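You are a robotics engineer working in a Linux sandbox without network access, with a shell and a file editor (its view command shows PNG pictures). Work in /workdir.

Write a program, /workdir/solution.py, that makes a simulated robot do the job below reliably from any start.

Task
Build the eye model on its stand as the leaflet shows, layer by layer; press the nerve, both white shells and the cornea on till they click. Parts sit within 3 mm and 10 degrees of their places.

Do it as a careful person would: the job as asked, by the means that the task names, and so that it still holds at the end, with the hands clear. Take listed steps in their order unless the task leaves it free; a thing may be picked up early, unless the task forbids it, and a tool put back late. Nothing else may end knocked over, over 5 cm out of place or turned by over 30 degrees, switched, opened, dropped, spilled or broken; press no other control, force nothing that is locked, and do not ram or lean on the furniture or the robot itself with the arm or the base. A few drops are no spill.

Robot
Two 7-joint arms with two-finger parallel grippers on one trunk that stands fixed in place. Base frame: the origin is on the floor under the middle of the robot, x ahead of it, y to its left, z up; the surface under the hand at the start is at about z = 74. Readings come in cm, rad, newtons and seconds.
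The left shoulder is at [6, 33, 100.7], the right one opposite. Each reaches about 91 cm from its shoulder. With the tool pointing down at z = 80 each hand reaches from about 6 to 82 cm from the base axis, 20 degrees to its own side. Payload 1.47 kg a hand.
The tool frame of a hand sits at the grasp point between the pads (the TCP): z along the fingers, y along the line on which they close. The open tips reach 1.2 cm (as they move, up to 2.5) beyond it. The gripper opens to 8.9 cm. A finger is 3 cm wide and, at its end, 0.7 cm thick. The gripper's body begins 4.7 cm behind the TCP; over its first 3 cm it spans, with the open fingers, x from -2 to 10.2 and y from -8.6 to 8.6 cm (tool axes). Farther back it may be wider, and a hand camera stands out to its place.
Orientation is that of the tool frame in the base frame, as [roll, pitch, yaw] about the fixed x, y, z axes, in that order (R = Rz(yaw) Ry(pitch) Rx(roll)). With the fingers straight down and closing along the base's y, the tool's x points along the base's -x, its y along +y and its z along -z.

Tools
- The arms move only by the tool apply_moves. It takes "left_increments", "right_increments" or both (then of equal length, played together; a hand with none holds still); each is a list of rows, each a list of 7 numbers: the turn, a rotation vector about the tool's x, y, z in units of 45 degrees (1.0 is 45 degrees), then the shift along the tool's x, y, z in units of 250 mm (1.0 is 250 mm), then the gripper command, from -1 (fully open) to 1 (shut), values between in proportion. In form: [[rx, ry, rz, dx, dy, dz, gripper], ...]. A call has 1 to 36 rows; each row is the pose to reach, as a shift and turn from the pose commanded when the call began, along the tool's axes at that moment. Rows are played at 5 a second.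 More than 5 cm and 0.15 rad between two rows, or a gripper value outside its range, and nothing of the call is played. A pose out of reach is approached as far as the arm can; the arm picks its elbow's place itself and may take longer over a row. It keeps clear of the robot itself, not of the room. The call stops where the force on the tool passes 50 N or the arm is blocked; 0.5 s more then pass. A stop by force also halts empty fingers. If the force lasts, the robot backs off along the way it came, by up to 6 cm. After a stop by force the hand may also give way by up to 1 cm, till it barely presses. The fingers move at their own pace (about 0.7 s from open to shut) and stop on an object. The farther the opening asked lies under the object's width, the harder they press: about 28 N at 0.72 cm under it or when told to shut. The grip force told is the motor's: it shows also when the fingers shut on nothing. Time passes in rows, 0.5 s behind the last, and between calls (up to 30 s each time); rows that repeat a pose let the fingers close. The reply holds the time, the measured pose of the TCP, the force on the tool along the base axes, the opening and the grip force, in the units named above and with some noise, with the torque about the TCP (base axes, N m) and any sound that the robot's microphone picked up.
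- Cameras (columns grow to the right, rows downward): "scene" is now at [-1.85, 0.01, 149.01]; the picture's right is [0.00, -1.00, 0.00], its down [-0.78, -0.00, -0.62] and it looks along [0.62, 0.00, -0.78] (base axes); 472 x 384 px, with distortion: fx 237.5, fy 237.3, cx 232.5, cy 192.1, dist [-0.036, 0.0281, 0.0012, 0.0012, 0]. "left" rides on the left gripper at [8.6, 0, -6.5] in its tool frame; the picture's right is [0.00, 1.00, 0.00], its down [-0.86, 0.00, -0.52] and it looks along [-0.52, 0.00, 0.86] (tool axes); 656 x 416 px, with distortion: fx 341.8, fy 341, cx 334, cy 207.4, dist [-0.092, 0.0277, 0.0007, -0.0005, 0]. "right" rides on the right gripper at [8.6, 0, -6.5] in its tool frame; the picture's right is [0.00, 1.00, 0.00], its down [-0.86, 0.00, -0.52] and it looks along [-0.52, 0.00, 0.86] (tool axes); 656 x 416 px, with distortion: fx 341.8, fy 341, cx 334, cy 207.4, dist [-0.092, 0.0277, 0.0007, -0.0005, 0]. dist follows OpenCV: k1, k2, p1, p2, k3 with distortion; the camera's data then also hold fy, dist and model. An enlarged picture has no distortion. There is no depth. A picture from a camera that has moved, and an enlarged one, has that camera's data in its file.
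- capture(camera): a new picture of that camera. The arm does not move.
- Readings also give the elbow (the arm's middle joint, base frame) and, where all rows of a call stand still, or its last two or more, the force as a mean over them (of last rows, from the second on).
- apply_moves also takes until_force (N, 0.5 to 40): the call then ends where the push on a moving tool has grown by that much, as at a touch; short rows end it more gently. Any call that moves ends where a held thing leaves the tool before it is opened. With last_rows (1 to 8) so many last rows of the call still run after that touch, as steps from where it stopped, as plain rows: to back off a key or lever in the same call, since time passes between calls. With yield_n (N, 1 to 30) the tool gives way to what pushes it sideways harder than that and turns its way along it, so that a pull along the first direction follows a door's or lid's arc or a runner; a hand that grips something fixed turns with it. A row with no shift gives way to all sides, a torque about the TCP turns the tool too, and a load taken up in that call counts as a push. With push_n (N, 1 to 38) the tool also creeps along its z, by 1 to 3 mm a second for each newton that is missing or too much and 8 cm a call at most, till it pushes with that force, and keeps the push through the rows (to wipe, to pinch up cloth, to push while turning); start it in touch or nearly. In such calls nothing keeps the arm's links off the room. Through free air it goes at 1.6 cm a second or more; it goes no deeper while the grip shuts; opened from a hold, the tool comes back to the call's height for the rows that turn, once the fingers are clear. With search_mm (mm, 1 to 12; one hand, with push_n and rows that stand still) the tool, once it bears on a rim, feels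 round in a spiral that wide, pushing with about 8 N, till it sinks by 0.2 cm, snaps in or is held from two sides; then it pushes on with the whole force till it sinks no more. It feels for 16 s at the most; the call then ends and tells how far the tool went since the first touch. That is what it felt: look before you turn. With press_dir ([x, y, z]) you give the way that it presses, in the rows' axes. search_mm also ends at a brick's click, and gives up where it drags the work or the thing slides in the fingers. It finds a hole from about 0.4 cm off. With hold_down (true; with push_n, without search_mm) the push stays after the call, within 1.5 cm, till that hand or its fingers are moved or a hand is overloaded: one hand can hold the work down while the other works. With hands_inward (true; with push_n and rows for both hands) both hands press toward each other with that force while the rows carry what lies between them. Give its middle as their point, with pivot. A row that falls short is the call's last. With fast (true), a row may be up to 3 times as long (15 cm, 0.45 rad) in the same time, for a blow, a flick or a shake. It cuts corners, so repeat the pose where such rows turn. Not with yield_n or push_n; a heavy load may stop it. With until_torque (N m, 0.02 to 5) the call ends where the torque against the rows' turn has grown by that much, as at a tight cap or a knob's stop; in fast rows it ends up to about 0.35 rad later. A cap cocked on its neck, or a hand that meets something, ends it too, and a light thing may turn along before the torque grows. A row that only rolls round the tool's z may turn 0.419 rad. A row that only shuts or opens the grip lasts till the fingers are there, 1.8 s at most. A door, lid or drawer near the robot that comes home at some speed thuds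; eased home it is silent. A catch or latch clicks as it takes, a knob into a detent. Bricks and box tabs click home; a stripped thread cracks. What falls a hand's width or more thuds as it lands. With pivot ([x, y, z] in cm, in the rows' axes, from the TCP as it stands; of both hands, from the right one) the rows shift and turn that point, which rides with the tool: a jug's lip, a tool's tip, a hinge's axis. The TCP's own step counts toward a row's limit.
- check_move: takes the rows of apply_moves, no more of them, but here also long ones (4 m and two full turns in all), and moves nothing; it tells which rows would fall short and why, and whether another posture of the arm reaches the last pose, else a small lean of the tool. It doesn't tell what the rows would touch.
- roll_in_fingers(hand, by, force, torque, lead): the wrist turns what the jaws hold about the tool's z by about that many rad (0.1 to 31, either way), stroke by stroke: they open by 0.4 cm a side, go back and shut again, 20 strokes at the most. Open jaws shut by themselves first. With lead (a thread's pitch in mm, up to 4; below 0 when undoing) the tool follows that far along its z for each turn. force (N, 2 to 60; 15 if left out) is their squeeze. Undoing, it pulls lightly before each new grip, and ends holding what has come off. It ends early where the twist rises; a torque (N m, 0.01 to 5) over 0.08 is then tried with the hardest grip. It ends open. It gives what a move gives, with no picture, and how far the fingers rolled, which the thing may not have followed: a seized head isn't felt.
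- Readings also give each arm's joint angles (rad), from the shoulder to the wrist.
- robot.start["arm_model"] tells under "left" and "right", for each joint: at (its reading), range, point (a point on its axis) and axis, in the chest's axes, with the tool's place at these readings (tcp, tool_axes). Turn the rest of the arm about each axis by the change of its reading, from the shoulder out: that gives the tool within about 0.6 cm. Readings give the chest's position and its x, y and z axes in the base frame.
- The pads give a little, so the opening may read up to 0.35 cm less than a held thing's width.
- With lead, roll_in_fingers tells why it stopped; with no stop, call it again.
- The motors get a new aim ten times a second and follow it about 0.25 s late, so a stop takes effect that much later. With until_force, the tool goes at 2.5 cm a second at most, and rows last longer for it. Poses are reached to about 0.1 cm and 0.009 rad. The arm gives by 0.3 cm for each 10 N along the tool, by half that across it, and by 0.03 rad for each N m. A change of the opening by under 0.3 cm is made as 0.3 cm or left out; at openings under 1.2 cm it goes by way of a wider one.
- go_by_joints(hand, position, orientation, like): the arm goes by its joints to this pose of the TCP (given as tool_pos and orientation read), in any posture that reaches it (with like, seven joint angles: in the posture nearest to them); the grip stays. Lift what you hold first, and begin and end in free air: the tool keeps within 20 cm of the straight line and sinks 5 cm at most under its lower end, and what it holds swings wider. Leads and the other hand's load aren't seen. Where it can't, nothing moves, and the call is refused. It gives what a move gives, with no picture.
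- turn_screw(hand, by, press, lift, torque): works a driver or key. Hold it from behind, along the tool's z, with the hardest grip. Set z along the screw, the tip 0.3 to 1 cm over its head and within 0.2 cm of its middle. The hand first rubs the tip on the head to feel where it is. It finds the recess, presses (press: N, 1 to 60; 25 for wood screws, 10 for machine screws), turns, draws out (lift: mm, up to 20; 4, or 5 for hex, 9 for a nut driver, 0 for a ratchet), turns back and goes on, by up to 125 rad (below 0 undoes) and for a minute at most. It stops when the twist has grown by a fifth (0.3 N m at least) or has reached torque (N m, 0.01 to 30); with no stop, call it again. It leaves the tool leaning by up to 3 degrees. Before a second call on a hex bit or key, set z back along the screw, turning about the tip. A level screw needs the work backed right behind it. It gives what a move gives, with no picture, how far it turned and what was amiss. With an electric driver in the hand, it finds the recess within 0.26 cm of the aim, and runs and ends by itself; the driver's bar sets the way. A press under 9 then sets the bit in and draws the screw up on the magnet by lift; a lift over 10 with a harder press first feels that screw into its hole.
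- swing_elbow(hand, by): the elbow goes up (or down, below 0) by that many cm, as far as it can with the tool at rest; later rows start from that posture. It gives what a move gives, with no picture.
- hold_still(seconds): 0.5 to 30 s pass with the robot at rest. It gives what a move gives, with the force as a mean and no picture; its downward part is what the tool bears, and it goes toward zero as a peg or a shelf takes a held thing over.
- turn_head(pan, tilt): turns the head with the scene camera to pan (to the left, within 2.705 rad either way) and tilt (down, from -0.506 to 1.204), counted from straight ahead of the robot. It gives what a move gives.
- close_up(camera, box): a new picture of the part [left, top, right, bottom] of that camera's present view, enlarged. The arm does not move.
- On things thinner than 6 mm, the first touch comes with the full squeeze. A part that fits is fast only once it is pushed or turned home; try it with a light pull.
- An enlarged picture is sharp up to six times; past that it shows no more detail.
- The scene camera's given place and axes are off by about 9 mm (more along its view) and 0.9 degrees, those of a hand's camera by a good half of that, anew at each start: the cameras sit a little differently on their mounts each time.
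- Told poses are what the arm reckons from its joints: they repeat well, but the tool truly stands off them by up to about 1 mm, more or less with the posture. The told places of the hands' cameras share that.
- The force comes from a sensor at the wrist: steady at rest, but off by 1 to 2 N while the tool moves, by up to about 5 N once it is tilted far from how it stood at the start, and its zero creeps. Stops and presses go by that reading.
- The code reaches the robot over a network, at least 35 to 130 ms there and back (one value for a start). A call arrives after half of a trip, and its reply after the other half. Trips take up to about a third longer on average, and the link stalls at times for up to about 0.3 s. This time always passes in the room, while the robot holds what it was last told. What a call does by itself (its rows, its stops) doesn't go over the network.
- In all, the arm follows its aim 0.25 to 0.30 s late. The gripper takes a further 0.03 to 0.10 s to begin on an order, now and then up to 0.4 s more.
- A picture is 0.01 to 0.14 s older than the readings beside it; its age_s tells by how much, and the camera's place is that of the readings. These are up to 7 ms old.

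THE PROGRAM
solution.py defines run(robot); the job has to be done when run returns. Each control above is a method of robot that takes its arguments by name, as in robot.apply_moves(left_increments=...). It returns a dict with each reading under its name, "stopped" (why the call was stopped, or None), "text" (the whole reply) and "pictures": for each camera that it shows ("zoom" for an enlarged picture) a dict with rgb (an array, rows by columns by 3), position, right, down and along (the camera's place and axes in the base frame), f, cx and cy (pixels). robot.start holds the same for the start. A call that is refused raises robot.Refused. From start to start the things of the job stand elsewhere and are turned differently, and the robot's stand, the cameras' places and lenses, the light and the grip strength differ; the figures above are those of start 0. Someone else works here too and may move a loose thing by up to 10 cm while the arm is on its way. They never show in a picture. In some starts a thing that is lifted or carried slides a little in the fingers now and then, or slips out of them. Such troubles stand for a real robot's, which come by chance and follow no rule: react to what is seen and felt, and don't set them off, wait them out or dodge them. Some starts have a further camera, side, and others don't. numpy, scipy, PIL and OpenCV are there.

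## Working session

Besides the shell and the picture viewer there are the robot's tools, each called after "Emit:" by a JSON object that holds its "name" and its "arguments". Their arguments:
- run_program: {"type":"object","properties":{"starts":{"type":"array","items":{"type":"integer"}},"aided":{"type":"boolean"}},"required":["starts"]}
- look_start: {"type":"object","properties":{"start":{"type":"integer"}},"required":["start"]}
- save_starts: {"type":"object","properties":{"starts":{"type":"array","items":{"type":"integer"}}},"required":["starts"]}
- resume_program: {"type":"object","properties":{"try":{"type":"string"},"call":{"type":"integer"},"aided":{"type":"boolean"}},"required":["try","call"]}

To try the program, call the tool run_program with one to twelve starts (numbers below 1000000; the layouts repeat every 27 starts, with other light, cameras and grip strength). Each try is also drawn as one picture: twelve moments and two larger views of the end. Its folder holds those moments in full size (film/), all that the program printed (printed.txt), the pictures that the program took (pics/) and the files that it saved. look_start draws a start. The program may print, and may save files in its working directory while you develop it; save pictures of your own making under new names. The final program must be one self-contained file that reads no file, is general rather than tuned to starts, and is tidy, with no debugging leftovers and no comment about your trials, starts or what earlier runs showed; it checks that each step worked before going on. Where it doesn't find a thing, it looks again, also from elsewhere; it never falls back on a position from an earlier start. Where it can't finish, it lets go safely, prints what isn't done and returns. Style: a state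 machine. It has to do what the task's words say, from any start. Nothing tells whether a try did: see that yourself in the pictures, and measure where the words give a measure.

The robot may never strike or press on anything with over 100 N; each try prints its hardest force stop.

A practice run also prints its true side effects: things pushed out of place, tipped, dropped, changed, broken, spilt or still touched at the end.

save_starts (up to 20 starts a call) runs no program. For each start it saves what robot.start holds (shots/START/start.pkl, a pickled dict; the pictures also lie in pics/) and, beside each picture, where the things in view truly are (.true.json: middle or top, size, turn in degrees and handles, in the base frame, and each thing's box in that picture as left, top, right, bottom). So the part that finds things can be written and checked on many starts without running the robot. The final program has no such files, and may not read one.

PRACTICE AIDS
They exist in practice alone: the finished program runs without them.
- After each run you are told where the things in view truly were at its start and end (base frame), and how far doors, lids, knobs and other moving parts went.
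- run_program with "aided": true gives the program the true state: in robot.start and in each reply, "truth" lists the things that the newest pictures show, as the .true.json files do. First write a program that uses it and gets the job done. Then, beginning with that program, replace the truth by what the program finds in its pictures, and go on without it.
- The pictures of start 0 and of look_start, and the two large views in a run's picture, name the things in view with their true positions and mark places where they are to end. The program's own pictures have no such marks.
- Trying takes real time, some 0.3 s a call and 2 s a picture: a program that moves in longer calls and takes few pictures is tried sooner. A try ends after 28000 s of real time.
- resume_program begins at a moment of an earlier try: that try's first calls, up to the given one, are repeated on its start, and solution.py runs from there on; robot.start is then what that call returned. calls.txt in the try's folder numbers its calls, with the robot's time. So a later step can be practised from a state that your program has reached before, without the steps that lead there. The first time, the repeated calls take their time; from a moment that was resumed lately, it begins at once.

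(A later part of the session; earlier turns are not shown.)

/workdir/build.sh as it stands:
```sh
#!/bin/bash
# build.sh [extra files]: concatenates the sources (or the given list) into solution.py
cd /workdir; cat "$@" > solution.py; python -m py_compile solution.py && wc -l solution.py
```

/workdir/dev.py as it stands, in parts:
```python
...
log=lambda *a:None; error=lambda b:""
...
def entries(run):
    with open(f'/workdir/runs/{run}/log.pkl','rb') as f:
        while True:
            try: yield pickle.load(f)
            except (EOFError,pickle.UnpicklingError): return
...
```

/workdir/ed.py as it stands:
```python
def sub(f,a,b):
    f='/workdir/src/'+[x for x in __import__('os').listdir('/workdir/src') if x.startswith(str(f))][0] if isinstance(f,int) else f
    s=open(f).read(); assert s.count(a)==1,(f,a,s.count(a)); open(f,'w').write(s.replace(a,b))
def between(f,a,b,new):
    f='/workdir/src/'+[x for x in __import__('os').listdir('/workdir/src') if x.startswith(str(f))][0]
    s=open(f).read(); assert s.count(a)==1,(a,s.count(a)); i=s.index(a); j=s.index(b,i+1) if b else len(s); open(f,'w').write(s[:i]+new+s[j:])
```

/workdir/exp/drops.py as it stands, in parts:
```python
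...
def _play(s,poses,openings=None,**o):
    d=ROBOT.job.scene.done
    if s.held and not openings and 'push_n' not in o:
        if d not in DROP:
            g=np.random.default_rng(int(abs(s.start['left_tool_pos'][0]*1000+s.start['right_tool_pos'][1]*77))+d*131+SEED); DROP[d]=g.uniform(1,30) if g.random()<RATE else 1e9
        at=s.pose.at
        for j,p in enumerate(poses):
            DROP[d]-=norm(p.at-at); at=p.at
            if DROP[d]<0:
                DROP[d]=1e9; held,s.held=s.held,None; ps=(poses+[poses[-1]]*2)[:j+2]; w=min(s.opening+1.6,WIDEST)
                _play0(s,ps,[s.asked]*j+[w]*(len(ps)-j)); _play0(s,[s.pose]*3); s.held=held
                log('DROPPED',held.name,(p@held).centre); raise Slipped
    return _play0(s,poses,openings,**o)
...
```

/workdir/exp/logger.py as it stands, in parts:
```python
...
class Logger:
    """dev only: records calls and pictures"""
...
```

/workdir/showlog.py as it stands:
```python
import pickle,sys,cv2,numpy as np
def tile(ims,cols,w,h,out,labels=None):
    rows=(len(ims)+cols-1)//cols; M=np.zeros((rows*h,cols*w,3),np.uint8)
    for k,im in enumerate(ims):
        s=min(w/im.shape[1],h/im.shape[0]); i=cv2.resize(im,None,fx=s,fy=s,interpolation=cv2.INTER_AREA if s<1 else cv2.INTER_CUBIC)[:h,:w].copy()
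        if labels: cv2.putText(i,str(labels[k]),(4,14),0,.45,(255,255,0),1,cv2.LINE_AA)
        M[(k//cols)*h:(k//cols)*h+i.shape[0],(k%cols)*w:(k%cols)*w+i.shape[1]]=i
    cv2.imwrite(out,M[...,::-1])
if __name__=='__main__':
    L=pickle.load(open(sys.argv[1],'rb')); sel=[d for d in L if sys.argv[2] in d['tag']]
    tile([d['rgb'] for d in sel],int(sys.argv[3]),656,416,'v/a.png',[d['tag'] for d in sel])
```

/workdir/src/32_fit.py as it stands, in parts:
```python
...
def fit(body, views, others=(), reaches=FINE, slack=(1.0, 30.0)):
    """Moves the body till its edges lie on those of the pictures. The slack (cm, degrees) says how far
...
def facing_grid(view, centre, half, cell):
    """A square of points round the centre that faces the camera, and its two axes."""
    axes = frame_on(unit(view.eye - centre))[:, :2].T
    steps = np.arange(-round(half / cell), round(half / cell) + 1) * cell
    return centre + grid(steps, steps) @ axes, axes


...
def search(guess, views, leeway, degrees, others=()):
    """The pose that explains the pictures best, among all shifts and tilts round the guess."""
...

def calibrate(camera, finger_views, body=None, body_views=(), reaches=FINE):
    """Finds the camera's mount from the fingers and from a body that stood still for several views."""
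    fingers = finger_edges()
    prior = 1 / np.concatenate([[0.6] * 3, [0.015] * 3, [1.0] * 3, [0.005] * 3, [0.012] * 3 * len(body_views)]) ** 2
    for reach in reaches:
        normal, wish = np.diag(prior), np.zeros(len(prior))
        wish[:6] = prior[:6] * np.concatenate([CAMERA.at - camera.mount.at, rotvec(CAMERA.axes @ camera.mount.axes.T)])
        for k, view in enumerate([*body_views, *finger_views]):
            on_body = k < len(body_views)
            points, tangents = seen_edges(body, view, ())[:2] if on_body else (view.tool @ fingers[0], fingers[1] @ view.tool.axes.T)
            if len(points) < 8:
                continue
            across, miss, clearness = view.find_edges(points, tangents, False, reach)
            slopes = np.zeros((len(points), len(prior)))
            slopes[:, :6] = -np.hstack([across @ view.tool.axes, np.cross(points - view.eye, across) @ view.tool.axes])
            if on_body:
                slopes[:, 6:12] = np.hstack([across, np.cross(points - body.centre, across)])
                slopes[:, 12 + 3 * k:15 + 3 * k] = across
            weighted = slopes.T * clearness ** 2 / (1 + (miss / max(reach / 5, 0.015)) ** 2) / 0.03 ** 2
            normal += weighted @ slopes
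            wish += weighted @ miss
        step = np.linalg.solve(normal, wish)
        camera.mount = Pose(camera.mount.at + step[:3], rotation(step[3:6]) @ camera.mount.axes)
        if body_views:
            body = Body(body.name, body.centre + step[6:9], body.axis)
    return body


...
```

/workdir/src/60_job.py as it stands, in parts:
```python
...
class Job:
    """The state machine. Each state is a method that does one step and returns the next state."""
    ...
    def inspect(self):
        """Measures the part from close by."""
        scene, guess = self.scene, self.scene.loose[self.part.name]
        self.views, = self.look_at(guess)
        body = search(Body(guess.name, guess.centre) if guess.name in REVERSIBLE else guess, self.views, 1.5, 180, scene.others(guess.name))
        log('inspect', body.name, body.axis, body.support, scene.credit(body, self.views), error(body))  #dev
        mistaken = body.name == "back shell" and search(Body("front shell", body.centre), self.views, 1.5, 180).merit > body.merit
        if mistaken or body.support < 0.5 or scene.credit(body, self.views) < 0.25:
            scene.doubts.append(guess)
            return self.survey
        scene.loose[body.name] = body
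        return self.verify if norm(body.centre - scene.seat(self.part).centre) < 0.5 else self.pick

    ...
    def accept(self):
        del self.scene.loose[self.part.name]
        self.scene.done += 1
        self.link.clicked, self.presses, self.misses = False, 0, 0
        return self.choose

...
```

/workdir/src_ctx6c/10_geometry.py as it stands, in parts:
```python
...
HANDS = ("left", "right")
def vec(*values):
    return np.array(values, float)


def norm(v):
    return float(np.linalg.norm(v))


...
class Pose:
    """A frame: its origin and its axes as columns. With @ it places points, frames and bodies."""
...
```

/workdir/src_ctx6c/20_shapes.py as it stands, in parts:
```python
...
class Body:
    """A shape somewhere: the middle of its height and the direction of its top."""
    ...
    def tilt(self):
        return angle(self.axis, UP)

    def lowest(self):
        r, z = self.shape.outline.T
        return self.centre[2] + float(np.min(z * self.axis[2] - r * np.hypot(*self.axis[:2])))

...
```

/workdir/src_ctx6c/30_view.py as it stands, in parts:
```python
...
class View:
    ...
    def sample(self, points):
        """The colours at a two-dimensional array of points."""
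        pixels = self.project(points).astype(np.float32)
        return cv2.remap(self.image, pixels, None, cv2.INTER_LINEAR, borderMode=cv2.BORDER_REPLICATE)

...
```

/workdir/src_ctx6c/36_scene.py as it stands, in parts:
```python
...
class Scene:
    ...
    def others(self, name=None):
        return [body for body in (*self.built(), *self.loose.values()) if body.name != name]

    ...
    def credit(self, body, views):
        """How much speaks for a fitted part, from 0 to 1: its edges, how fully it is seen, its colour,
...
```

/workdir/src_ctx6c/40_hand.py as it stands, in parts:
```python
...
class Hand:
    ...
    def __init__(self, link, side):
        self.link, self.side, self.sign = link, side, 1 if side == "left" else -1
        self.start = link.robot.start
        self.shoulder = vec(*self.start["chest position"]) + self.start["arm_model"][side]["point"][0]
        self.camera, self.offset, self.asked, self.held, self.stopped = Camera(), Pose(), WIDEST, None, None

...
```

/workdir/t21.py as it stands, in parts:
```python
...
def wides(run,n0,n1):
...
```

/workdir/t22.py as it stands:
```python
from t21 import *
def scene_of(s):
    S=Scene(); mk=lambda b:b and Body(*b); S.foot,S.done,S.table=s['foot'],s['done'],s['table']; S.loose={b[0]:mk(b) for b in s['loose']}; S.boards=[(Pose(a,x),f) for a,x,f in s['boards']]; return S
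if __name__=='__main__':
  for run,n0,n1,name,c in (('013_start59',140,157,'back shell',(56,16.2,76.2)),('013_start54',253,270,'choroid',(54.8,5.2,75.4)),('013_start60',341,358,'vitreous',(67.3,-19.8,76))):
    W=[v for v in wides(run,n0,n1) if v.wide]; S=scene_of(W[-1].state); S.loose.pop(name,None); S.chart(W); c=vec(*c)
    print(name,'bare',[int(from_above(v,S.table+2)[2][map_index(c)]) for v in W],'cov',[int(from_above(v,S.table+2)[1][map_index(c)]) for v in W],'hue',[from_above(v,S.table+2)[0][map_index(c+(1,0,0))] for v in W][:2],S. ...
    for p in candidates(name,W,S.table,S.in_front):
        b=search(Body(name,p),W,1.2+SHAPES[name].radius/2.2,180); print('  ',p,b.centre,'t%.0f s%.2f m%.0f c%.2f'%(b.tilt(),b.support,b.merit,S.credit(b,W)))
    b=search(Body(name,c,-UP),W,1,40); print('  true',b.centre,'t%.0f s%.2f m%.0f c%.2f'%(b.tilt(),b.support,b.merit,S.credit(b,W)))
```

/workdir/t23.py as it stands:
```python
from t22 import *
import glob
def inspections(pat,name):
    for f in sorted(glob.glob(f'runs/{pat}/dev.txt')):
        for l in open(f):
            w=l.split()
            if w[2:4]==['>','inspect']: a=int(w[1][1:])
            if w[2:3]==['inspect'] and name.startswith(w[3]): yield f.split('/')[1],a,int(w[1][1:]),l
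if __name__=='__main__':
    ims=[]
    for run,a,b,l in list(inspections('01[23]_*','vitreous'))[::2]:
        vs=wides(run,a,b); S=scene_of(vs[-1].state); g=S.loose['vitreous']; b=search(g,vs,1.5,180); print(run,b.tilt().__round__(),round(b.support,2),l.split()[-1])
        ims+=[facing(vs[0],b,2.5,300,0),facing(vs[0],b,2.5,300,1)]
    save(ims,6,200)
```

```bash
cd /workdir && python - <<'E'
from ed import *
sub(32,'''def calibrate(camera, finger_views,''','''def right_way_up(cornea, views, others):
    """The cornea's outline is much the same either way up, but only its dome mirrors the lamps as small glints."""
    patches = [np.log(view.sample(facing_grid(view, cornea.centre, 0.8, 0.03)[0])).mean(2) for view in views]
    glint = max(cv2.morphologyEx(patch, cv2.MORPH_TOPHAT, np.ones((11, 11)))[10:-10, 10:-10].max() for patch in patches)
    log('glint', glint)  #dev
    if abs(cornea.axis[2]) < 0.9 or (glint > 0.14) == (cornea.axis[2] > 0):
        return cornea
    return fit(Body(cornea.name, cornea.centre - 0.35 * cornea.axis, -cornea.axis), views, others, slack=(0.4, 8))


def calibrate(camera, finger_views,''')
sub(60,'''        log('inspect', body.name''','''        if body.name == "cornea":
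            body = right_way_up(body, self.views, scene.others(body.name))
        log('inspect', body.name''')
E
cat > t25.py <<'E'
from t23 import *
import dev
def lg(*a):
    if a[0]=='glint': print('glint %.2f'%a[1],end=' ')
right_way_up.__globals__['log']=lg
for run,a,b,l in list(inspections('01[14]_*','cornea')):
    vs=wides(run,a,b); S=scene_of(vs[-1].state); g=S.loose['cornea']
    up=search(g,vs,1.5,180,S.others('cornea')); r=right_way_up(up,vs,S.others('cornea'))
    print(run,a,'true',l.split()[-1],'t%.0f -> t%.0f s%.2f c%.2f low %.2f'%(up.tilt(),r.tilt(),r.support,S.credit(r,vs),r.lowest()-S.table))
E
python t25.py; cat exp/logger.py exp/devrun.py; for s in 54 59 60 65; do echo == $s; grep -nE "SLIPPED|DROP|> survey|> accept" runs/013_start$s/dev.txt | cut -d: -f2- | tr '\n' ';' | cut -c1-900; echo; done
```

```text
glint 0.55 011_start27 507 true 0 t1 -> t1 s0.92 c0.92 low 0.79
glint 0.39 011_start29 526 true 0 t1 -> t1 s0.91 c0.91 low 0.81
glint 0.03 011_start29 541 true 0 t98 -> t98 s0.10 c0.00 low -0.91
glint 0.44 011_start29 563 true 0 t0 -> t0 s0.88 c0.88 low 0.87
glint 0.63 011_start31 579 true 9 t9 -> t9 s0.87 c0.86 low 0.89
glint 0.48 011_start31 613 true 0 t0 -> t0 s0.91 c0.91 low 1.12
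glint 0.33 011_start33 553 true 0 t0 -> t0 s0.85 c0.85 low 0.98
glint 0.70 011_start34 598 true 0 t1 -> t1 s0.88 c0.88 low 0.84
glint 0.40 011_start36 504 true 0 t0 -> t0 s0.91 c0.90 low 0.78
glint 0.52 011_start36 645 true 0 t1 -> t1 s0.77 c0.77 low 11.06
glint 0.54 011_start38 486 true 35 t35 -> t35 s0.76 c0.72 low 0.05
glint 0.61 011_start38 505 true 62 t61 -> t61 s0.63 c0.57 low 18.34
glint 0.42 011_start38 523 true 0 t177 -> t2 s0.83 c0.83 low 0.18
glint 0.50 011_start38 542 true 92 t85 -> t85 s0.37 c0.01 low 11.39
glint 0.34 011_start38 553 true 92 t86 -> t86 s0.40 c0.01 low 11.34
glint 0.52 014_start81 35 true 0 t1 -> t1 s0.87 c0.86 low 0.85
glint 0.04 014_start81 74 true 180 t1 -> t178 s0.81 c0.57 low -0.06
glint 0.50 014_start82 104 true 0 t0 -> t0 s0.92 c0.92 low 0.77
glint 0.13 014_start82 143 true 180 t1 -> t178 s0.88 c0.62 low -0.16
glint 0.43 014_start84 35 true 0 t0 -> t0 s0.89 c0.89 low 0.93
glint 0.65 014_start84 72 true 90 t91 -> t91 s0.78 c0.66 low -0.04
glint 0.40 014_start84 93 true 0 t1 -> t1 s0.89 c0.89 low 0.01
glint 0.38 014_start86 35 true 0 t0 -> t0 s0.82 c0.82 low 0.91
glint 0.03 014_start86 72 true 180 t1 -> t178 s0.84 c0.59 low -0.05
glint 0.51 014_start88 85 true 0 t1 -> t1 s0.87 c0.87 low 0.83
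glint 0.04 014_start88 123 true 180 t1 -> t178 s0.84 c0.59 low -0.06
glint 0.61 014_start89 35 true 0 t1 -> t1 s0.84 c0.84 low 0.86
glint 0.24 014_start89 73 true 90 t91 -> t91 s0.81 c0.69 low -0.06
glint 0.44 014_start89 94 true 0 t1 -> t1 s0.90 c0.90 low -0.01
glint 0.51 014_start92 154 true 35 t34 -> t34 s0.79 c0.74 low -0.10
glint 0.38 014_start92 193 true 90 t91 -> t91 s0.81 c0.69 low -0.11
glint 0.42 014_start92 214 true 0 t0 -> t0 s0.91 c0.91 low -0.06
glint 0.55 014_start94 36 true 0 t1 -> t1 s0.83 c0.83 low 0.88
glint 0.50 014_start94 73 true 0 t0 -> t0 s0.87 c0.87 low -0.07
import pickle, time
np.set_printoptions(suppress=True, linewidth=200, precision=2)
class Logger:
    """dev only: records calls and pictures"""
    def __init__(s, robot):
        s.r=robot; s.start=robot.start; s.Refused=robot.Refused; s.tag=''; s.f=open('log.pkl','wb'); s.n=0; s.read={k:v for k,v in robot.start.items() if k not in('pictures','text')}
        pickle.dump(dict(call='start',reply=robot.start),s.f); s.truth={}; s.note(robot.start)
    def note(s,r):
        for t in r.get('truth') or []: s.truth[NAMES.get(t['name'],t['name'])]=t
    def state(s):
        j=s.job; S=j.scene; b=lambda b:b and (b.name,b.centre,b.axis)
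        return dict(foot=S.foot,done=S.done,table=S.table,loose=[b(x) for x in S.loose.values()],boards=[(p.at,p.axes,f) for p,f in S.boards],side=j.hand.side,
            **{h.side:((h.camera.mount.at,h.camera.mount.axes),h.camera.white,b(h.held),(h.offset.at,h.offset.axes)) for h in j.hands})
    def __getattr__(s,name):
        def call(**kw):
            r=getattr(s.r,name)(**kw); s.n+=1; s.note(r)
            if 'left_tool_pos' in r: s.read={k:v for k,v in r.items() if k not in('pictures','text')}
            pickle.dump(dict(state=s.state(),call=name,n=s.n,kw=kw,reply=dict(r),tag=s.tag,read=s.read),s.f); s.f.flush()
            return r
        return call
NAMES={'model stand':'stand','choroid cup':'choroid','retina cup':'retina','vitreous body':'vitreous','model lens':'lens','ciliary ring':'ring','iris disc':'iris','optic nerve':'nerve','back sclera shell':'back shell','front sclera shell':'front shell','cornea':'cornea'}



ROBOT=None
def log(*a):
    def f(x):
        if isinstance(x,(float,np.floating)): return '%.2f'%x
        if isinstance(x,(list,np.ndarray)): return '['+' '.join('%.2f'%v for v in x)+']'
        return str(x)
    line='%.0f #%d '%(ROBOT.read['time'],ROBOT.n)+' '.join(map(f,a))
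    open('dev.txt','a').write(line+'\n')
def error(body):
    t=ROBOT.truth.get(body.name)
    return 'at [%.1f %.1f %.1f] t%.0f '%(*body.centre,body.tilt())+('err [%.2f %.2f %.2f] tilt %s'%(*(body.centre-t['centre']),t['tilt']) if t else '')
PATIENCE=5
def run(robot):
    global ROBOT
    ROBOT=robot=Logger(robot)
    robot.job=Job(robot)
    try: robot.job.run()
    except Exception:
        import traceback; print(traceback.format_exc()[-700:]); log(traceback.format_exc())
== 54
5 #2 > survey left;82 #57 DROPPED nerve [53.73 18.72 78.78];82 #57 SLIPPED [52.68 17.65 78.88] 0.69;83 #58 > survey left;201 #147 > accept left;224 #166 DROPPED back shell [57.42 9.37 82.18];224 #166 SLIPPED [55.61 6.36 82.70] 4.89;225 #167 > survey left;305 #234 > accept left;326 #253 DROPPED choroid [59.69 8.85 82.05];326 #253 SLIPPED [58.11 6.93 83.08] 4.20;328 #254 > survey left;344 #270 > survey left;378 #287 > survey left;420 #315 > survey left;474 #343 > survey left;

== 59
9 #2 > survey left;145 #113 > accept left;166 #132 DROPPED back shell [47.93 6.92 84.55];166 #132 SLIPPED [47.88 6.90 84.45] 4.90;170 #141 > survey left;208 #163 > survey left;251 #185 > survey left;329 #223 > survey right;384 #255 > survey right;

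== 60
8 #2 > survey left;119 #76 DROPPED nerve [44.82 1.24 77.16];119 #76 SLIPPED [44.82 1.23 77.15] 0.48;120 #77 > survey left;267 #191 > accept right;332 #247 > accept left;364 #283 > accept left;406 #322 > accept right;433 #341 DROPPED vitreous [62.13 -23.32 85.15];433 #341 SLIPPED [62.13 -23.34 88.45] 2.93;434 #342 > survey right;467 #366 > accept right;480 #372 > survey right;511 #396 > accept right;528 #402 > survey right;578 #438 > accept right;590 #444 > survey right;615 #472 > survey right;668 #509 > accept right;

== 65
5 #2 > survey left;78 #57 DROPPED nerve [54.75 17.53 80.48];78 #57 SLIPPED [53.25 16.06 79.94] 0.64;79 #58 > survey left;128 #88 SLIPPED [54.17 22.37 76.44] 0.56;129 #89 > survey left;198 #127 > survey left;264 #165 > survey right;
```

```bash
cd /workdir && python - <<'E'
from ed import *
between(32,'def right_way_up','def calibrate(camera, finger_views,','''def glint(body, view):
    """How much the brightest small spot near the body's middle stands out."""
    points = facing_grid(view, body.centre, 0.9, 0.03)[0]
    spots = cv2.morphologyEx(np.log(view.sample(points)).mean(2), cv2.MORPH_TOPHAT, np.ones((11, 11)))
    return spots[np.linalg.norm(points - body.centre, axis=2) < 0.6].max()


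def right_way_up(cornea, views, others):
    """The cornea's outline is much the same either way up, but only its dome mirrors the lamps."""
    dome_up = max(glint(cornea, view) for view in views) > 0.13
    if abs(cornea.axis[2]) < 0.9 or dome_up == (cornea.axis[2] > 0):
        return cornea
    return fit(Body(cornea.name, cornea.centre - 0.35 * cornea.axis, -cornea.axis), views, others, slack=(0.4, 8))


''')
E
cat > mkresume.py <<'E'
"""mkresume.py run:n ... -> exp/resume.py, a dev harness that carries on from logged states"""
from dev import *
import base64,zlib,json
def plain(x):
    if isinstance(x,np.ndarray): return x.tolist()
    if isinstance(x,np.generic): return x.item()
    if isinstance(x,dict): return {k:plain(v) for k,v in x.items()}
    if isinstance(x,(list,tuple)): return [plain(v) for v in x]
    return x
cases=[]
for a in sys.argv[1:]:
    run,n=a.split(':'); n=int(n); E=entries(run); st=next(E)['reply']
    for e in E:
        if e['n']==n: rd=e['read']
        if e['n']==n+1: break
    start={k:st[k] for k in('chest position','arm_model')}; start['pictures']={h:{k:v for k,v in st['pictures'][h].items() if k!='rgb'} for h in HANDS}
    cases.append(plain(dict(key=list(rd['left_tool_pos'])+list(rd['right_tool_pos']),start=start,state=e['state'])))
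open('exp/resume.py','w').write('CASES='+repr(cases)+'''
def run(robot):
    global ROBOT
    ROBOT=robot=Logger(robot); now=robot.start
    c=min(CASES,key=lambda c:norm(vec(*c['key'])-vec(*now['left_tool_pos'],*now['right_tool_pos'])))
    for p in c['start']['pictures'].values():
        p['rgb']=np.zeros((416,656,3),np.uint8)
        for k in('position','right','down','along'): p[k]=vec(*p[k])
    robot.start={**now,**c['start']}; job=robot.job=Job(robot); s=c['state']; S=job.scene; mk=lambda b:b and Body(*b)
    S.foot,S.done,S.table=vec(*s['foot']),s['done'],s['table']; S.loose={b[0]:mk(b) for b in s['loose']}; S.boards=[(Pose(a,x),f) for a,x,f in s['boards']]
    job.hand=job.hands[HANDS.index(s['side'])]
    for h in job.hands:
        m,w,held,off=s[h.side]; h.camera.white=vec(*w); h.camera.mount=Pose(*m); h.offset=Pose(*off); h.camera.calibrated=True
    job.begin=job.survey; accept=job.accept
    def stop(): accept()
    job.accept=stop
    try: job.run()
    except Exception:
        import traceback; print(traceback.format_exc()[-700:]); log(traceback.format_exc())
''')
E
python mkresume.py 013_start54:254 013_start59:141 013_start60:342 013_start65:89 && ./build.sh src/*.py exp/logger.py exp/devrun.py exp/resume.py; for x in 54:254 59:141 60:342 65:89; do s=${x%:*}; n=${x#*:}; grep -E "^ *$n\b" runs/013_start$s/calls.txt | cut -c1-100; done; head -3 runs/013_start54/calls.txt | cut -c1-150
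```

```text
1925 solution.py
254 327.6 s apply_moves
141 170.2 s close_up
342 433.8 s apply_moves
89 129.4 s apply_moves
1 2.5 s go_by_joints
2 5.3 s go_by_joints
3 5.4 s check_move
```

Emit:
{"name": "resume_program", "arguments": {"try": "013_start59", "call": 141, "aided": true}}

```text
start 59: the program ran to its end; ended at 375 s after 158 calls; force stops 0; side effects: none; picture: runs/015_start59/film.png
truly, at the start (base frame, cm): model stand middle [47.9, 7.0, 75.2], turned 177.0 degrees; choroid cup middle [66.3, 16.9, 75.8], turned -11.0 degrees; retina cup middle [65.1, -11.0, 76.2], turned 46.0 degrees; vitreous body middle [54.6, -2.8, 76.2], turned 15.0 degrees; model lens middle [49.8, -6.3, 76.0], turned -89.0 degrees; ciliary ring middle [53.5, 27.9, 75.3], turned 144.0 degrees; iris disc middle [55.7, 21.8, 75.8], turned -90.0 degrees; optic nerve middle [61.6, 21.7, 75.6], turned -110.0 degrees; back sclera shell middle [65.6, 30.2, 76.5], turned -142.0 degrees; front sclera shell middle [48.9, -13.7, 76.3], turned 78.0 degrees; cornea middle [48.3, -2.7, 75.5], turned -164.0 degrees; left model board middle [56.7, 26.3, 74.9], turned -90.0 degrees; right model board middle [56.1, -10.6, 74.8], turned -89.0 degrees; orange t-shirt middle [55.2, 53.7, 76.8], its own corners (two of the hem, then the upper outer ends) [[48.9, 55.5, 74.2], [51.8, 46.8, 74.2], [54.8, 44.1, 74.1], [50.8, 61.9, 74.1]], the middle of its top edge [65.2, 51.6, 74.2], 20% lying open
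truly, at the end (base frame, cm): model stand middle [47.9, 7.0, 75.2], turned 177.0 degrees; choroid cup middle [66.4, 16.9, 75.7], turned -10.0 degrees; retina cup middle [65.1, -11.0, 76.2], turned 46.0 degrees; vitreous body middle [54.6, -2.8, 76.2], turned 15.0 degrees; ciliary ring middle [53.5, 27.9, 75.3], turned 144.0 degrees; iris disc middle [55.7, 21.8, 75.8], turned -90.0 degrees; optic nerve middle [47.9, 7.0, 77.7], turned -27.0 degrees; back sclera shell middle [47.9, 7.0, 81.1], turned -153.0 degrees; front sclera shell middle [48.9, -13.7, 76.3], turned 78.0 degrees; orange t-shirt middle [55.2, 53.7, 76.8], its own corners (two of the hem, then the upper outer ends) [[48.9, 55.5, 74.2], [51.8, 46.8, 74.2], [54.8, 44.1, 74.1], [50.8, 61.9, 74.1]], the middle of its top edge [65.2, 51.6, 74.2], 20% lying open; left model board middle [56.7, 26.3, 74.9], turned -90.0 degrees
Not done: the choroid isn't in place; the retina isn't in place; the vitreous isn't in place; the lens isn't in place; the ring isn't in place; the iris isn't in place; the front shell isn't in place; the cornea isn't in place.
```

Emit:
{"name": "resume_program", "arguments": {"try": "013_start65", "call": 89, "aided": true}}

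```text
start 65: the program ran to its end; ended at 262 s after 99 calls; force stops 0; side effects: none; picture: runs/016_start65/film.png
truly, at the start (base frame, cm): model stand middle [56.2, 2.2, 75.2], turned -89.0 degrees; choroid cup middle [62.8, 13.0, 76.2], turned 26.0 degrees; retina cup middle [56.7, -18.9, 76.2], turned -87.0 degrees; vitreous body middle [55.3, -11.7, 76.2], turned -87.0 degrees; model lens middle [49.6, -12.0, 76.0], turned -87.0 degrees; ciliary ring middle [49.2, 27.0, 75.3], turned -176.0 degrees; iris disc middle [55.7, 17.2, 75.8], turned -95.0 degrees; optic nerve middle [63.4, 26.4, 75.6], turned 140.0 degrees; back sclera shell middle [56.6, 25.2, 76.5], turned 44.0 degrees; front sclera shell middle [65.3, -23.1, 75.9], turned -19.0 degrees; cornea middle [46.3, -22.8, 75.2], turned -126.0 degrees; right model board middle [56.1, -16.1, 74.8], turned -87.0 degrees; left model board middle [57.1, 21.6, 74.9], turned -95.0 degrees; eye model leaflet middle [83.1, 2.5, 87.3], turned -97.0 degrees
truly, at the end (base frame, cm): model stand middle [56.2, 2.2, 75.2], turned -89.0 degrees; choroid cup middle [62.8, 13.0, 76.2], turned 26.0 degrees; retina cup middle [56.7, -18.9, 76.2], turned -87.0 degrees; vitreous body middle [55.3, -11.7, 76.2], turned -87.0 degrees; model lens middle [49.6, -12.0, 76.0], turned -87.0 degrees; ciliary ring middle [49.2, 27.0, 75.3], turned -176.0 degrees; iris disc middle [57.6, 18.8, 75.0], turned 19.0 degrees; optic nerve middle [56.2, 2.2, 77.7], turned 50.0 degrees; back sclera shell middle [43.5, 7.4, 75.7], turned 36.0 degrees; front sclera shell middle [65.3, -23.1, 75.9], turned -19.0 degrees; cornea middle [46.3, -22.8, 75.2], turned -126.0 degrees; orange t-shirt middle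 [55.2, 48.7, 76.8], its own corners (two of the hem, then the upper outer ends) [[48.9, 50.5, 74.2], [51.7, 41.8, 74.2], [54.8, 39.1, 74.1], [50.8, 56.9, 74.1]], the middle of its top edge [65.1, 46.6, 74.2], 20% lying open; left model board middle [57.1, 21.6, 74.9], turned -95.0 degrees; right model board middle [56.1, -16.1, 74.8], turned -87.0 degrees
Not done: the back shell isn't in place; the choroid isn't in place; the retina isn't in place; the vitreous isn't in place; the lens isn't in place; the ring isn't in place; the iris isn't in place; the front shell isn't in place; the cornea isn't in place.
```

```bash
cd /workdir && ls runs | tail -4 && for r in 015_start59 016_start65; do echo == $r; grep -vE "bear|no reach|boards|found (retina|iris|ring|front|vitreous|lens|cornea|choroid)|model|track|guide|still" runs/$r/dev.txt | cut -c1-170 | head -70; done
```

```text
014_start92
014_start94
015_start59
016_start65
== 015_start59
170 #0 > survey left
185 #16 found back shell 0.57 at [56.1 16.1 76.1] t169 err [0.05 -0.10 -0.15] tilt 169
185 #16 > review left
185 #16 > choose left
185 #16 chosen back shell 52.58
185 #16 > inspect left
214 #22 inspect back shell [0.00 0.19 -0.98] 0.82 0.59 at [56.0 16.1 76.2] t169 err [0.04 -0.07 -0.04] tilt 169
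214 #22 > pick left
219 #25 grasp 52.01 [0.43 0.00 0.35] [0.17 0.00 0.98] [0.01 0.36 -0.93] 115.86 7.30 [0.67 0.53 -0.26 1.85 -0.26 0.94 -0.99]
224 #29 shut [0.01 -0.00 -0.01] 5.83 26.40 [0.40 0.20 -0.20]
225 #30 > carry left
225 #31 held [0.40 0.01 0.33] [0.17 0.00 0.98] along 0.01 0.82 5.83
225 #31 > relay left
232 #35 put down 38.30 [39.48 33.31 77.22] [-0.01 -0.98 -0.17] drop 0.06 [-0.02 0.06 0.06] [-0.00 -0.94 -0.34] [-0.36 0.59 -0.24 2.24 0.99 1.51 -2.95]
236 #37 > choose left
236 #37 chosen back shell 22.05
236 #37 > inspect left
242 #43 inspect back shell [0.10 0.99 -0.05] 0.18 0.13 at [39.2 35.7 76.1] t93 err [-0.00 -1.28 0.36] tilt 0
242 #43 > survey left
259 #59 found back shell 0.92 at [39.2 36.9 75.6] t1 err [-0.03 -0.11 -0.07] tilt 0
259 #59 > review left
259 #59 > choose left
259 #59 chosen back shell 10.39
259 #59 > inspect left
272 #65 inspect back shell [0.00 -0.00 1.00] 0.88 0.88 at [39.2 36.9 75.7] t0 err [0.00 -0.08 -0.01] tilt 0
272 #65 > pick left
277 #68 grasp 0.24 [0.00 -0.00 2.75] [0.00 0.00 -1.00] [-0.00 0.00 -1.00] 38.33 7.30 [-0.22 -0.17 0.11 2.71 0.03 0.61 -2.50]
277 #69 > inspect left
280 #75 inspect back shell [-0.11 0.89 0.44] 0.08 0.07 at [38.0 37.0 76.7] t64 err [-0.81 -9.40 1.00] tilt 0
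280 #75 > survey left
306 #103 found back shell 0.83 at [38.8 46.3 75.7] t1 err [0.01 -0.06 -0.03] tilt 0
306 #103 > review left
306 #103 > choose left
306 #103 chosen back shell 20.33
306 #103 > inspect left
326 #109 inspect back shell [0.00 -0.00 1.00] 0.85 0.85 at [38.8 46.4 75.7] t0 err [-0.01 -0.04 -0.02] tilt 0
326 #109 > pick left
330 #112 grasp 0.25 [0.00 0.00 2.75] [-0.00 -0.00 -1.00] [-0.00 0.00 -1.00] 37.94 7.30 [-0.52 -0.12 0.13 2.65 0.02 0.60 -2.50]
336 #116 shut [0.05 -0.01 0.06] 5.83 27.80 [-0.70 -0.40 2.50]
337 #117 > carry left
337 #118 held [0.04 0.00 2.80] [-0.01 0.00 -1.00] along -0.01 0.86 5.83
340 #121 place 0.12 0.00 [0.01 0.00 -1.00] 42.09 [-0.23 -0.08 3.45] [-0.06 0.23 0.65 2.09 -0.19 0.87 -2.27]
340 #121 > align left
340 #122 held [0.05 0.00 2.80] [-0.01 0.00 -1.00] along -0.00 0.89 5.83
341 #126 held [0.04 0.00 2.80] [-0.01 0.00 -1.00] along 0.00 0.90 5.83
342 #127 > lower left
345 #129 lowered [0.02 -0.02 0.15] [-1.50 0.70 3.00] False
350 #133 seated [-0.06 -0.01 0.17] 0.17 False
353 #135 > press left
358 #140 touch [0.01 -0.01 0.06] [0.00 0.00 -1.00]
366 #147 pressed [-0.01 0.04 -0.05] True
367 #148 > verify left
370 #156 verify back shell [0.04 0.04 0.05] 0.12 0.89 0.89 at [47.9 7.0 81.1] t0 err [0.05 -0.04 0.01] tilt 0
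370 #156 > stop left
== 016_start65
129 #0 > survey left
147 #16 found nerve 0.72 at [52.6 20.7 75.4] t90 err [0.13 0.28 -0.22] tilt 90
147 #16 found back shell 0.88 at [54.5 24.4 76.5] t1 err [0.04 0.23 0.01] tilt 0
147 #16 > review left
147 #16 > choose left
147 #16 chosen back shell 170.00
147 #16 > inspect left
168 #22 inspect back shell [-0.01 -0.01 1.00] 0.91 0.91 at [54.4 24.4 76.5] t1 err [-0.07 0.21 0.00] tilt 0
168 #22 > pick left
172 #25 grasp 0.26 [0.00 -0.00 2.75] [-0.00 -0.00 -1.00] [0.01 0.01 -1.00] 40.34 7.30 [0.19 0.27 -0.01 2.14 -0.00 0.74 -2.44]
177 #29 shut [0.01 0.03 0.11] 5.88 25.80 [-0.10 0.20 0.70]
178 #30 > carry left
178 #31 held [0.11 -0.00 2.90] [-0.01 0.01 -1.00] along -0.02 0.89 5.88
178 #31 > relay left
183 #35 put down 6.91 [43.53 7.54 75.74] [0.01 0.01 1.00] drop 0.09 [0.02 0.03 0.08] [0.00 0.00 -1.00] [0.41 0.27 0.18 2.30 -0.09 0.58 -2.22]
185 #37 > choose left
185 #37 chosen nerve 33.53
185 #37 > inspect left
191 #43 inspect nerve [0.69 -0.72 -0.01] 0.89 0.75 at [52.5 20.7 75.5] t90 err [0.01 0.28 -0.07] tilt 90
191 #43 > pick left
201 #47 grasp 26.80 [-0.52 0.00 2.78] [-0.64 0.00 -0.77] [-0.53 0.56 -0.64] 337.97 2.30 [0.80 1.13 -0.71 1.04 0.17 1.89 2.50]
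207 #51 shut [0.07 -0.02 0.04] 1.56 25.30 [0.40 -0.10 0.00]
208 #52 > carry left
208 #53 held [-0.49 -0.02 2.83] [-0.60 0.03 -0.80] along -0.11 0.87 1.56
219 #58 place 4.53 0.00 [0.51 0.32 -0.80] 78.08 [0.11 -0.11 3.55] [0.78 0.48 -0.03 1.90 -0.90 0.81 -1.20]
219 #58 > align left
219 #59 held [-0.50 -0.02 2.83] [-0.62 0.03 -0.78] along -0.00 0.87 1.56
221 #63 held [-0.48 -0.02 2.82] [-0.61 0.02 -0.79] along -0.02 0.86 1.56
222 #64 > lower left
225 #66 lowered [0.01 0.02 0.23] [-0.40 0.40 0.70] True
232 #72 seated [-0.03 -0.03 0.18] 0.20 False
235 #74 > press left
240 #79 touch [0.04 0.08 0.14] [0.00 0.00 -1.00]
250 #87 pressed [-0.06 0.10 0.01] True
252 #88 > verify left
256 #96 verify nerve [0.04 0.05 0.01] 0.55 0.81 0.81 at [56.2 2.5 77.6] t1 err [0.05 0.27 -0.08] tilt 0
256 #96 > stop left
```

Emit:
{"name": "resume_program", "arguments": {"try": "013_start54", "call": 254, "aided": true}}

```text
start 54: the program ran to its end; ended at 482 s after 102 calls; force stops 0; side effects: none; picture: runs/017_start54/film.png
truly, at the start (base frame, cm): model stand middle [50.6, -2.8, 75.2], turned -33.0 degrees; choroid cup middle [64.6, 14.9, 76.4], turned 61.0 degrees; retina cup middle [67.7, -14.4, 75.6], turned 78.0 degrees; vitreous body middle [50.7, -22.5, 76.2], turned -14.0 degrees; model lens middle [50.5, -17.2, 76.0], turned -90.0 degrees; ciliary ring middle [49.4, 21.5, 75.2], turned -62.0 degrees; iris disc middle [57.2, 13.9, 75.8], turned -98.0 degrees; optic nerve middle [59.1, 24.8, 75.6], turned -126.0 degrees; back sclera shell middle [66.4, 24.8, 76.5], turned -161.0 degrees; front sclera shell middle [66.0, -29.2, 75.8], turned 106.0 degrees; cornea middle [51.3, -29.7, 75.5], turned 165.0 degrees; right model board middle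 [56.7, -21.7, 74.8], turned -90.0 degrees; left model board middle [58.8, 18.2, 74.9], turned -98.0 degrees; orange t-shirt middle [55.2, 43.7, 76.8], its own corners (two of the hem, then the upper outer ends) [[48.9, 45.5, 74.2], [51.7, 36.8, 74.2], [54.8, 34.1, 74.1], [50.8, 51.9, 74.1]], the middle of its top edge [65.1, 41.6, 74.2], 20% lying open; eye model leaflet middle [82.0, -6.3, 87.3], turned -93.0 degrees
truly, at the end (base frame, cm): model stand middle [50.6, -2.8, 75.2], turned -33.0 degrees; choroid cup middle [50.7, -2.8, 81.8], turned 84.0 degrees; retina cup middle [67.7, -14.4, 75.6], turned 78.0 degrees; vitreous body middle [50.7, -22.5, 76.2], turned -14.0 degrees; ciliary ring middle [49.4, 21.5, 75.2], turned -62.0 degrees; iris disc middle [57.1, 13.3, 75.7], turned -82.0 degrees; optic nerve middle [50.6, -2.8, 77.7], turned 113.0 degrees; back sclera shell middle [50.6, -2.8, 81.1], turned 170.0 degrees; front sclera shell middle [66.0, -29.2, 75.8], turned 106.0 degrees; cornea middle [51.3, -29.7, 75.5], turned 165.0 degrees; orange t-shirt middle [55.2, 43.7, 76.8], its own corners (two of the hem, then the upper outer ends) [[48.9, 45.5, 74.2], [51.7, 36.8, 74.2], [54.8, 34.1, 74.1], [50.8, 51.9, 74.1]], the middle of its top edge [65.1, 41.6, 74.2], 20% lying open; right model board middle [56.7, -21.7, 74.8], turned -90.0 degrees; left model board middle [58.8, 18.2, 74.9], turned -98.0 degrees
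Not done: the retina isn't in place; the vitreous isn't in place; the lens isn't in place; the ring isn't in place; the iris isn't in place; the front shell isn't in place; the cornea isn't in place.
```

Emit:
{"name": "resume_program", "arguments": {"try": "013_start60", "call": 342, "aided": true}}

```text
start 60: the program ran to its end; ended at 475 s after 27 calls; force stops 0; side effects: none; picture: runs/018_start60/film.png
truly, at the start (base frame, cm): model stand middle [61.1, -9.2, 75.2], turned -17.0 degrees; choroid cup middle [71.0, 6.9, 76.2], turned -98.0 degrees; retina cup middle [68.1, -24.7, 76.2], turned -102.0 degrees; vitreous body middle [62.2, -23.5, 76.2], turned -102.0 degrees; model lens middle [56.6, -22.3, 76.0], turned -102.0 degrees; ciliary ring middle [54.0, 16.9, 75.1], turned 153.0 degrees; iris disc middle [61.9, 8.6, 75.8], turned -98.0 degrees; optic nerve middle [65.5, 0.5, 74.8], turned 89.0 degrees; back sclera shell middle [51.5, 9.3, 75.8], turned 67.0 degrees; front sclera shell middle [64.2, -33.2, 76.1], turned -147.0 degrees; cornea middle [53.8, -27.8, 75.5], turned -96.0 degrees; right model board middle [61.8, -28.0, 74.8], turned -102.0 degrees; orange t-shirt middle [60.2, 38.7, 76.8], its own corners (two of the hem, then the upper outer ends) [[53.9, 40.5, 74.2], [56.8, 31.8, 74.2], [59.8, 29.1, 74.1], [55.8, 46.9, 74.1]], the middle of its top edge [70.2, 36.6, 74.2], 20% lying open
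truly, at the end (base frame, cm): model stand middle [61.1, -9.2, 75.2], turned -17.0 degrees; choroid cup middle [61.1, -9.2, 81.8], turned -103.0 degrees; retina cup middle [61.1, -9.2, 82.1], turned -92.0 degrees; vitreous body middle [67.3, -19.8, 76.0], turned -23.0 degrees; model lens middle [56.6, -22.3, 76.0], turned -102.0 degrees; ciliary ring middle [54.0, 16.9, 75.1], turned 153.0 degrees; iris disc middle [61.9, 8.6, 75.8], turned -98.0 degrees; optic nerve middle [61.1, -9.2, 77.7], turned -122.0 degrees; back sclera shell middle [61.1, -9.2, 81.1], turned 128.0 degrees; front sclera shell middle [64.2, -33.2, 76.1], turned -147.0 degrees; cornea middle [53.8, -27.8, 75.5], turned -96.0 degrees; orange t-shirt middle [60.2, 38.7, 76.8], its own corners (two of the hem, then the upper outer ends) [[53.9, 40.5, 74.2], [56.8, 31.8, 74.2], [59.8, 29.1, 74.1], [55.8, 46.9, 74.1]], the middle of its top edge [70.2, 36.6, 74.2], 20% lying open; right model board middle [61.8, -28.0, 74.8], turned -102.0 degrees
Not done: the vitreous isn't in place; the lens isn't in place; the ring isn't in place; the iris isn't in place; the front shell isn't in place; the cornea isn't in place.
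```

```bash
cd /workdir; for r in 017_start54 018_start60; do echo == $r; grep -vE "bear|no reach|boards|model|track|guide|still|> " runs/$r/dev.txt | cut -c1-150 | head -50; done
```

```text
== 017_start54
343 #16 found choroid 0.42 at [54.5 5.2 75.2] t174 err [-0.26 0.00 -0.23] tilt 180
343 #16 found retina 0.62 at [67.8 -14.3 75.6] t16 err [0.10 0.08 -0.02] tilt 16
343 #16 found iris 0.77 at [57.0 13.3 75.8] t30 err [-0.08 0.02 0.07] tilt 31
343 #16 found ring 0.72 at [49.2 21.5 75.3] t24 err [-0.15 -0.02 0.12] tilt 26
343 #16 found front shell 0.74 at [66.1 -29.0 75.9] t11 err [0.13 0.16 0.12] tilt 11
343 #16 found vitreous 0.64 at [50.7 -22.2 76.7] t2 err [0.05 0.27 0.47] tilt 0
343 #16 found lens 0.87 at [50.6 -17.1 76.1] t4 err [0.12 0.13 0.13] tilt 0
343 #16 found cornea 0.75 at [51.3 -29.3 76.1] t3 err [0.01 0.36 0.64] tilt 0
343 #16 chosen choroid 170.00
369 #22 inspect choroid [0.10 -0.00 -1.00] 0.75 0.53 at [54.6 5.2 75.5] t174 err [-0.24 -0.04 0.05] tilt 180
377 #25 grasp 75.67 [-0.09 0.00 0.98] [0.09 0.00 1.00] [0.02 -0.04 -1.00] 238.03 6.60 [0.77 0.51 -0.28 1.90 0.24 0.73 0.84]
384 #29 shut [-0.03 -0.04 -0.02] 5.12 27.50 [-0.10 0.10 0.00]
385 #31 held [0.06 0.05 0.93] [0.04 0.00 1.00] along -0.10 0.75 5.12
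392 #35 put down 41.78 [43.46 30.74 76.92] [0.26 0.94 -0.22] drop 0.09 [-0.04 -0.01 0.10] [0.25 0.93 -0.26] [1.57 0.91 -0.86 2.31 -0.57 0.96 2.52]
408 #41 chosen choroid 34.54
414 #47 inspect choroid [-0.43 -0.86 0.29] 0.44 0.39 at [43.1 29.7 75.6] t73 err [0.61 1.67 0.23] tilt 0
433 #64 found choroid 0.53 at [42.4 28.3 74.7] t1 err [-0.09 0.31 -0.66] tilt 0
433 #64 found retina 0.64 at [67.8 -14.3 75.7] t15 err [0.09 0.11 0.11] tilt 16
433 #64 found iris 0.76 at [57.0 13.4 75.8] t31 err [-0.11 0.05 0.07] tilt 31
433 #64 found ring 0.71 at [49.2 21.5 75.3] t25 err [-0.19 0.00 0.15] tilt 26
433 #64 found front shell 0.74 at [66.1 -29.0 76.0] t11 err [0.10 0.19 0.22] tilt 11
433 #64 found vitreous 0.63 at [50.7 -22.3 76.6] t2 err [0.01 0.21 0.42] tilt 0
433 #64 found lens 0.86 at [50.6 -17.1 76.2] t4 err [0.12 0.14 0.18] tilt 0
433 #64 found cornea 0.77 at [51.3 -29.3 76.2] t3 err [0.01 0.37 0.67] tilt 0
433 #64 chosen choroid 12.78
451 #70 inspect choroid [0.01 -0.00 1.00] 0.91 0.91 at [42.4 27.9 75.5] t0 err [-0.14 -0.10 0.12] tilt 0
454 #73 grasp 2.71 [0.00 -0.00 3.02] [-0.00 -0.00 -1.00] [-0.01 0.00 -1.00] 37.96 6.60 [0.10 -0.07 0.03 2.60 0.01 0.62 -2.49]
461 #77 shut [0.03 -0.02 -0.06] 5.24 27.10 [0.60 -0.40 0.30]
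462 #79 held [0.05 0.01 3.03] [0.01 -0.00 -1.00] along 0.04 0.87 5.24
465 #82 place 2.70 0.32 [-0.01 -0.00 -1.00] 48.39 [0.02 -0.04 3.39] [0.42 0.45 0.29 1.71 -0.14 1.01 -2.20]
465 #83 held [0.08 0.01 3.02] [0.00 -0.00 -1.00] along -0.05 0.87 5.19
467 #87 held [0.08 0.01 3.01] [0.00 -0.00 -1.00] along -0.02 0.86 5.19
472 #90 lowered [0.00 0.05 -0.02] [0.30 0.70 -0.10] False
472 #90 seated [0.00 0.05 -0.02] -0.02 False
478 #100 verify choroid [0.01 0.01 0.15] 0.21 0.90 0.90 at [50.4 -2.9 82.0] t0 err [-0.28 -0.06 0.24] tilt 0
== 018_start60
451 #16 found iris 0.74 at [61.8 8.5 75.8] t1 err [-0.09 -0.11 0.01] tilt 0
451 #16 found ring 0.71 at [53.9 16.8 75.3] t23 err [-0.09 -0.08 0.16] tilt 23
451 #16 found front shell 0.78 at [64.3 -33.1 76.1] t0 err [0.11 0.08 -0.00] tilt 0
451 #16 found vitreous 0.53 at [67.3 -19.9 75.6] t20 err [0.04 -0.09 -0.40] tilt 153
451 #16 found lens 0.81 at [56.7 -22.2 76.1] t9 err [0.11 0.09 0.09] tilt 0
451 #16 found cornea 0.76 at [53.6 -27.4 76.3] t5 err [-0.16 0.39 0.85] tilt 0
469 #24 verify retina [0.07 0.02 -0.00] 0.10 0.94 0.94 at [61.1 -9.1 82.1] t0 err [0.04 0.14 0.03] tilt 0
```

```bash
cd /workdir && sed -i 's/    def stop(): accept()/    def stop():\n        nxt=accept()\n        return nxt if S.done<=s["done"] else None/' mkresume.py && python mkresume.py 013_start60:342 && ./build.sh src/*.py exp/logger.py exp/devrun.py exp/resume.py && tail -8 solution.py | cut -c1-150
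```

```text
1927 solution.py
    job.begin=job.survey; accept=job.accept
    def stop():
        nxt=accept()
        return nxt if S.done<=s["done"] else None
    job.accept=stop
    try: job.run()
    except Exception:
        import traceback; print(traceback.format_exc()[-700:]); log(traceback.format_exc())
```

Emit:
{"name": "resume_program", "arguments": {"try": "013_start60", "call": 342, "aided": true}}

```text
start 60: the program ran to its end; ended at 770 s after 221 calls; force stops 0; side effects: none; picture: runs/019_start60/film.png
truly, at the start (base frame, cm): model stand middle [61.1, -9.2, 75.2], turned -17.0 degrees; choroid cup middle [71.0, 6.9, 76.2], turned -98.0 degrees; retina cup middle [68.1, -24.7, 76.2], turned -102.0 degrees; vitreous body middle [62.2, -23.5, 76.2], turned -102.0 degrees; model lens middle [56.6, -22.3, 76.0], turned -102.0 degrees; ciliary ring middle [54.0, 16.9, 75.1], turned 153.0 degrees; iris disc middle [61.9, 8.6, 75.8], turned -98.0 degrees; optic nerve middle [65.5, 0.5, 74.8], turned 89.0 degrees; back sclera shell middle [51.5, 9.3, 75.8], turned 67.0 degrees; front sclera shell middle [64.2, -33.2, 76.1], turned -147.0 degrees; cornea middle [53.8, -27.8, 75.5], turned -96.0 degrees; right model board middle [61.8, -28.0, 74.8], turned -102.0 degrees; orange t-shirt middle [60.2, 38.7, 76.8], its own corners (two of the hem, then the upper outer ends) [[53.9, 40.5, 74.2], [56.8, 31.8, 74.2], [59.8, 29.1, 74.1], [55.8, 46.9, 74.1]], the middle of its top edge [70.2, 36.6, 74.2], 20% lying open
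truly, at the end (base frame, cm): 
Not done: the vitreous isn't in place; the lens isn't in place; the ring isn't in place; the iris isn't in place; the front shell isn't in place; the cornea isn't in place.
```

```bash
cd /workdir; for r in 019_start60; do echo == $r; grep -vE "bear|no reach|boards|model|track|guide|still|> |found (iris|ring|front|lens|cornea)" runs/$r/dev.txt | cut -c1-150 | head -50; done
```

```text
== 019_start60
450 #16 found vitreous 0.61 at [67.2 -19.8 75.7] t8 err [-0.12 -0.01 -0.33] tilt 153
468 #24 verify retina [0.06 0.01 -0.02] 0.14 0.93 0.93 at [61.1 -9.0 82.1] t0 err [0.03 0.15 0.04] tilt 0
468 #24 chosen vitreous 8.50
482 #30 inspect vitreous [-0.24 0.43 0.87] 0.54 0.51 at [67.4 -20.0 75.4] t30 err [0.11 -0.18 -0.59] tilt 153
497 #34 grasp 15.38 [-1.00 0.00 2.62] [-0.00 0.00 -1.00] [0.24 -0.43 -0.87] 264.52 5.30 [1.16 1.02 -1.04 1.64 0.42 0.81 1.22]
502 #38 shut [-0.05 0.03 -0.04] 3.79 24.50 [-0.10 0.20 0.30]
503 #40 held [-1.15 -0.01 2.66] [0.47 0.02 -0.88] along 0.19 0.53 3.79
512 #44 place 11.74 1.11 [-0.40 0.26 -0.88] 44.89 [0.02 -0.16 7.87] [0.26 0.82 -0.01 0.96 0.36 1.71 -2.37]
512 #45 held [-1.15 -0.01 2.62] [0.53 0.02 -0.85] along -0.02 0.62 3.77
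516 #49 held [-1.26 0.01 2.43] [0.91 -0.02 -0.42] along -0.06 0.63 3.77
518 #50 replan 1.39
519 #52 held [-1.20 0.02 2.44] [0.85 -0.12 -0.51] along -0.03 0.60 3.77
524 #56 put down 9.75 [47.28 -15.72 75.93] [-0.13 -0.04 0.99] drop 0.42 [0.03 0.04 0.42] [-0.58 0.58 -0.57] [-0.02 0.73 0.08 1.72 0.60 1.46 -2.61]
527 #58 chosen vitreous 10.17
538 #64 inspect vitreous [0.00 0.00 -1.00] 0.14 0.10 at [46.8 -13.7 75.5] t180 err [-0.44 2.28 -0.68] tilt 130
556 #80 found vitreous 0.37 at [50.0 42.6 76.3] t58 err [2.84 58.58 0.14] tilt 130
574 #88 verify retina [0.05 0.02 0.00] 0.12 0.93 0.93 at [61.1 -9.1 82.2] t0 err [0.03 0.12 0.06] tilt 0
582 #90 chosen vitreous 31.99
588 #96 inspect vitreous [0.00 0.00 -1.00] 0.15 0.10 at [50.7 42.8 74.6] t180 err [3.47 58.80 -1.62] tilt 130
613 #124 found vitreous 0.38 at [72.7 50.4 75.1] t75 err [25.48 66.37 -1.11] tilt 130
637 #132 verify retina [0.15 0.05 -0.00] 0.39 0.91 0.91 at [61.1 -9.2 82.1] t0 err [0.00 -0.00 -0.03] tilt 0
637 #132 chosen vitreous 42.85
646 #138 inspect vitreous [-0.00 -0.00 -1.00] 0.08 0.06 at [73.9 50.1 75.7] t180 err [26.71 66.12 -0.50] tilt 130
674 #167 found vitreous 0.41 at [26.5 9.7 76.1] t68 err [-20.71 25.69 -0.15] tilt 130
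697 #175 verify retina [0.18 0.06 -0.02] 0.49 0.90 0.90 at [61.1 -9.2 82.0] t0 err [0.04 -0.00 -0.06] tilt 0
697 #175 chosen vitreous 35.20
712 #181 inspect vitreous [-0.00 -0.00 -1.00] 0.09 0.00 at [26.5 11.1 71.0] t180 err [-20.67 27.09 -5.20] tilt 130
738 #209 found vitreous 0.28 at [26.5 10.6 76.0] t68 err [-20.71 26.56 -0.22] tilt 130
761 #218 verify retina [0.14 0.05 -0.01] 0.40 0.92 0.92 at [61.1 -9.2 82.0] t0 err [-0.01 -0.03 -0.06] tilt 0
```

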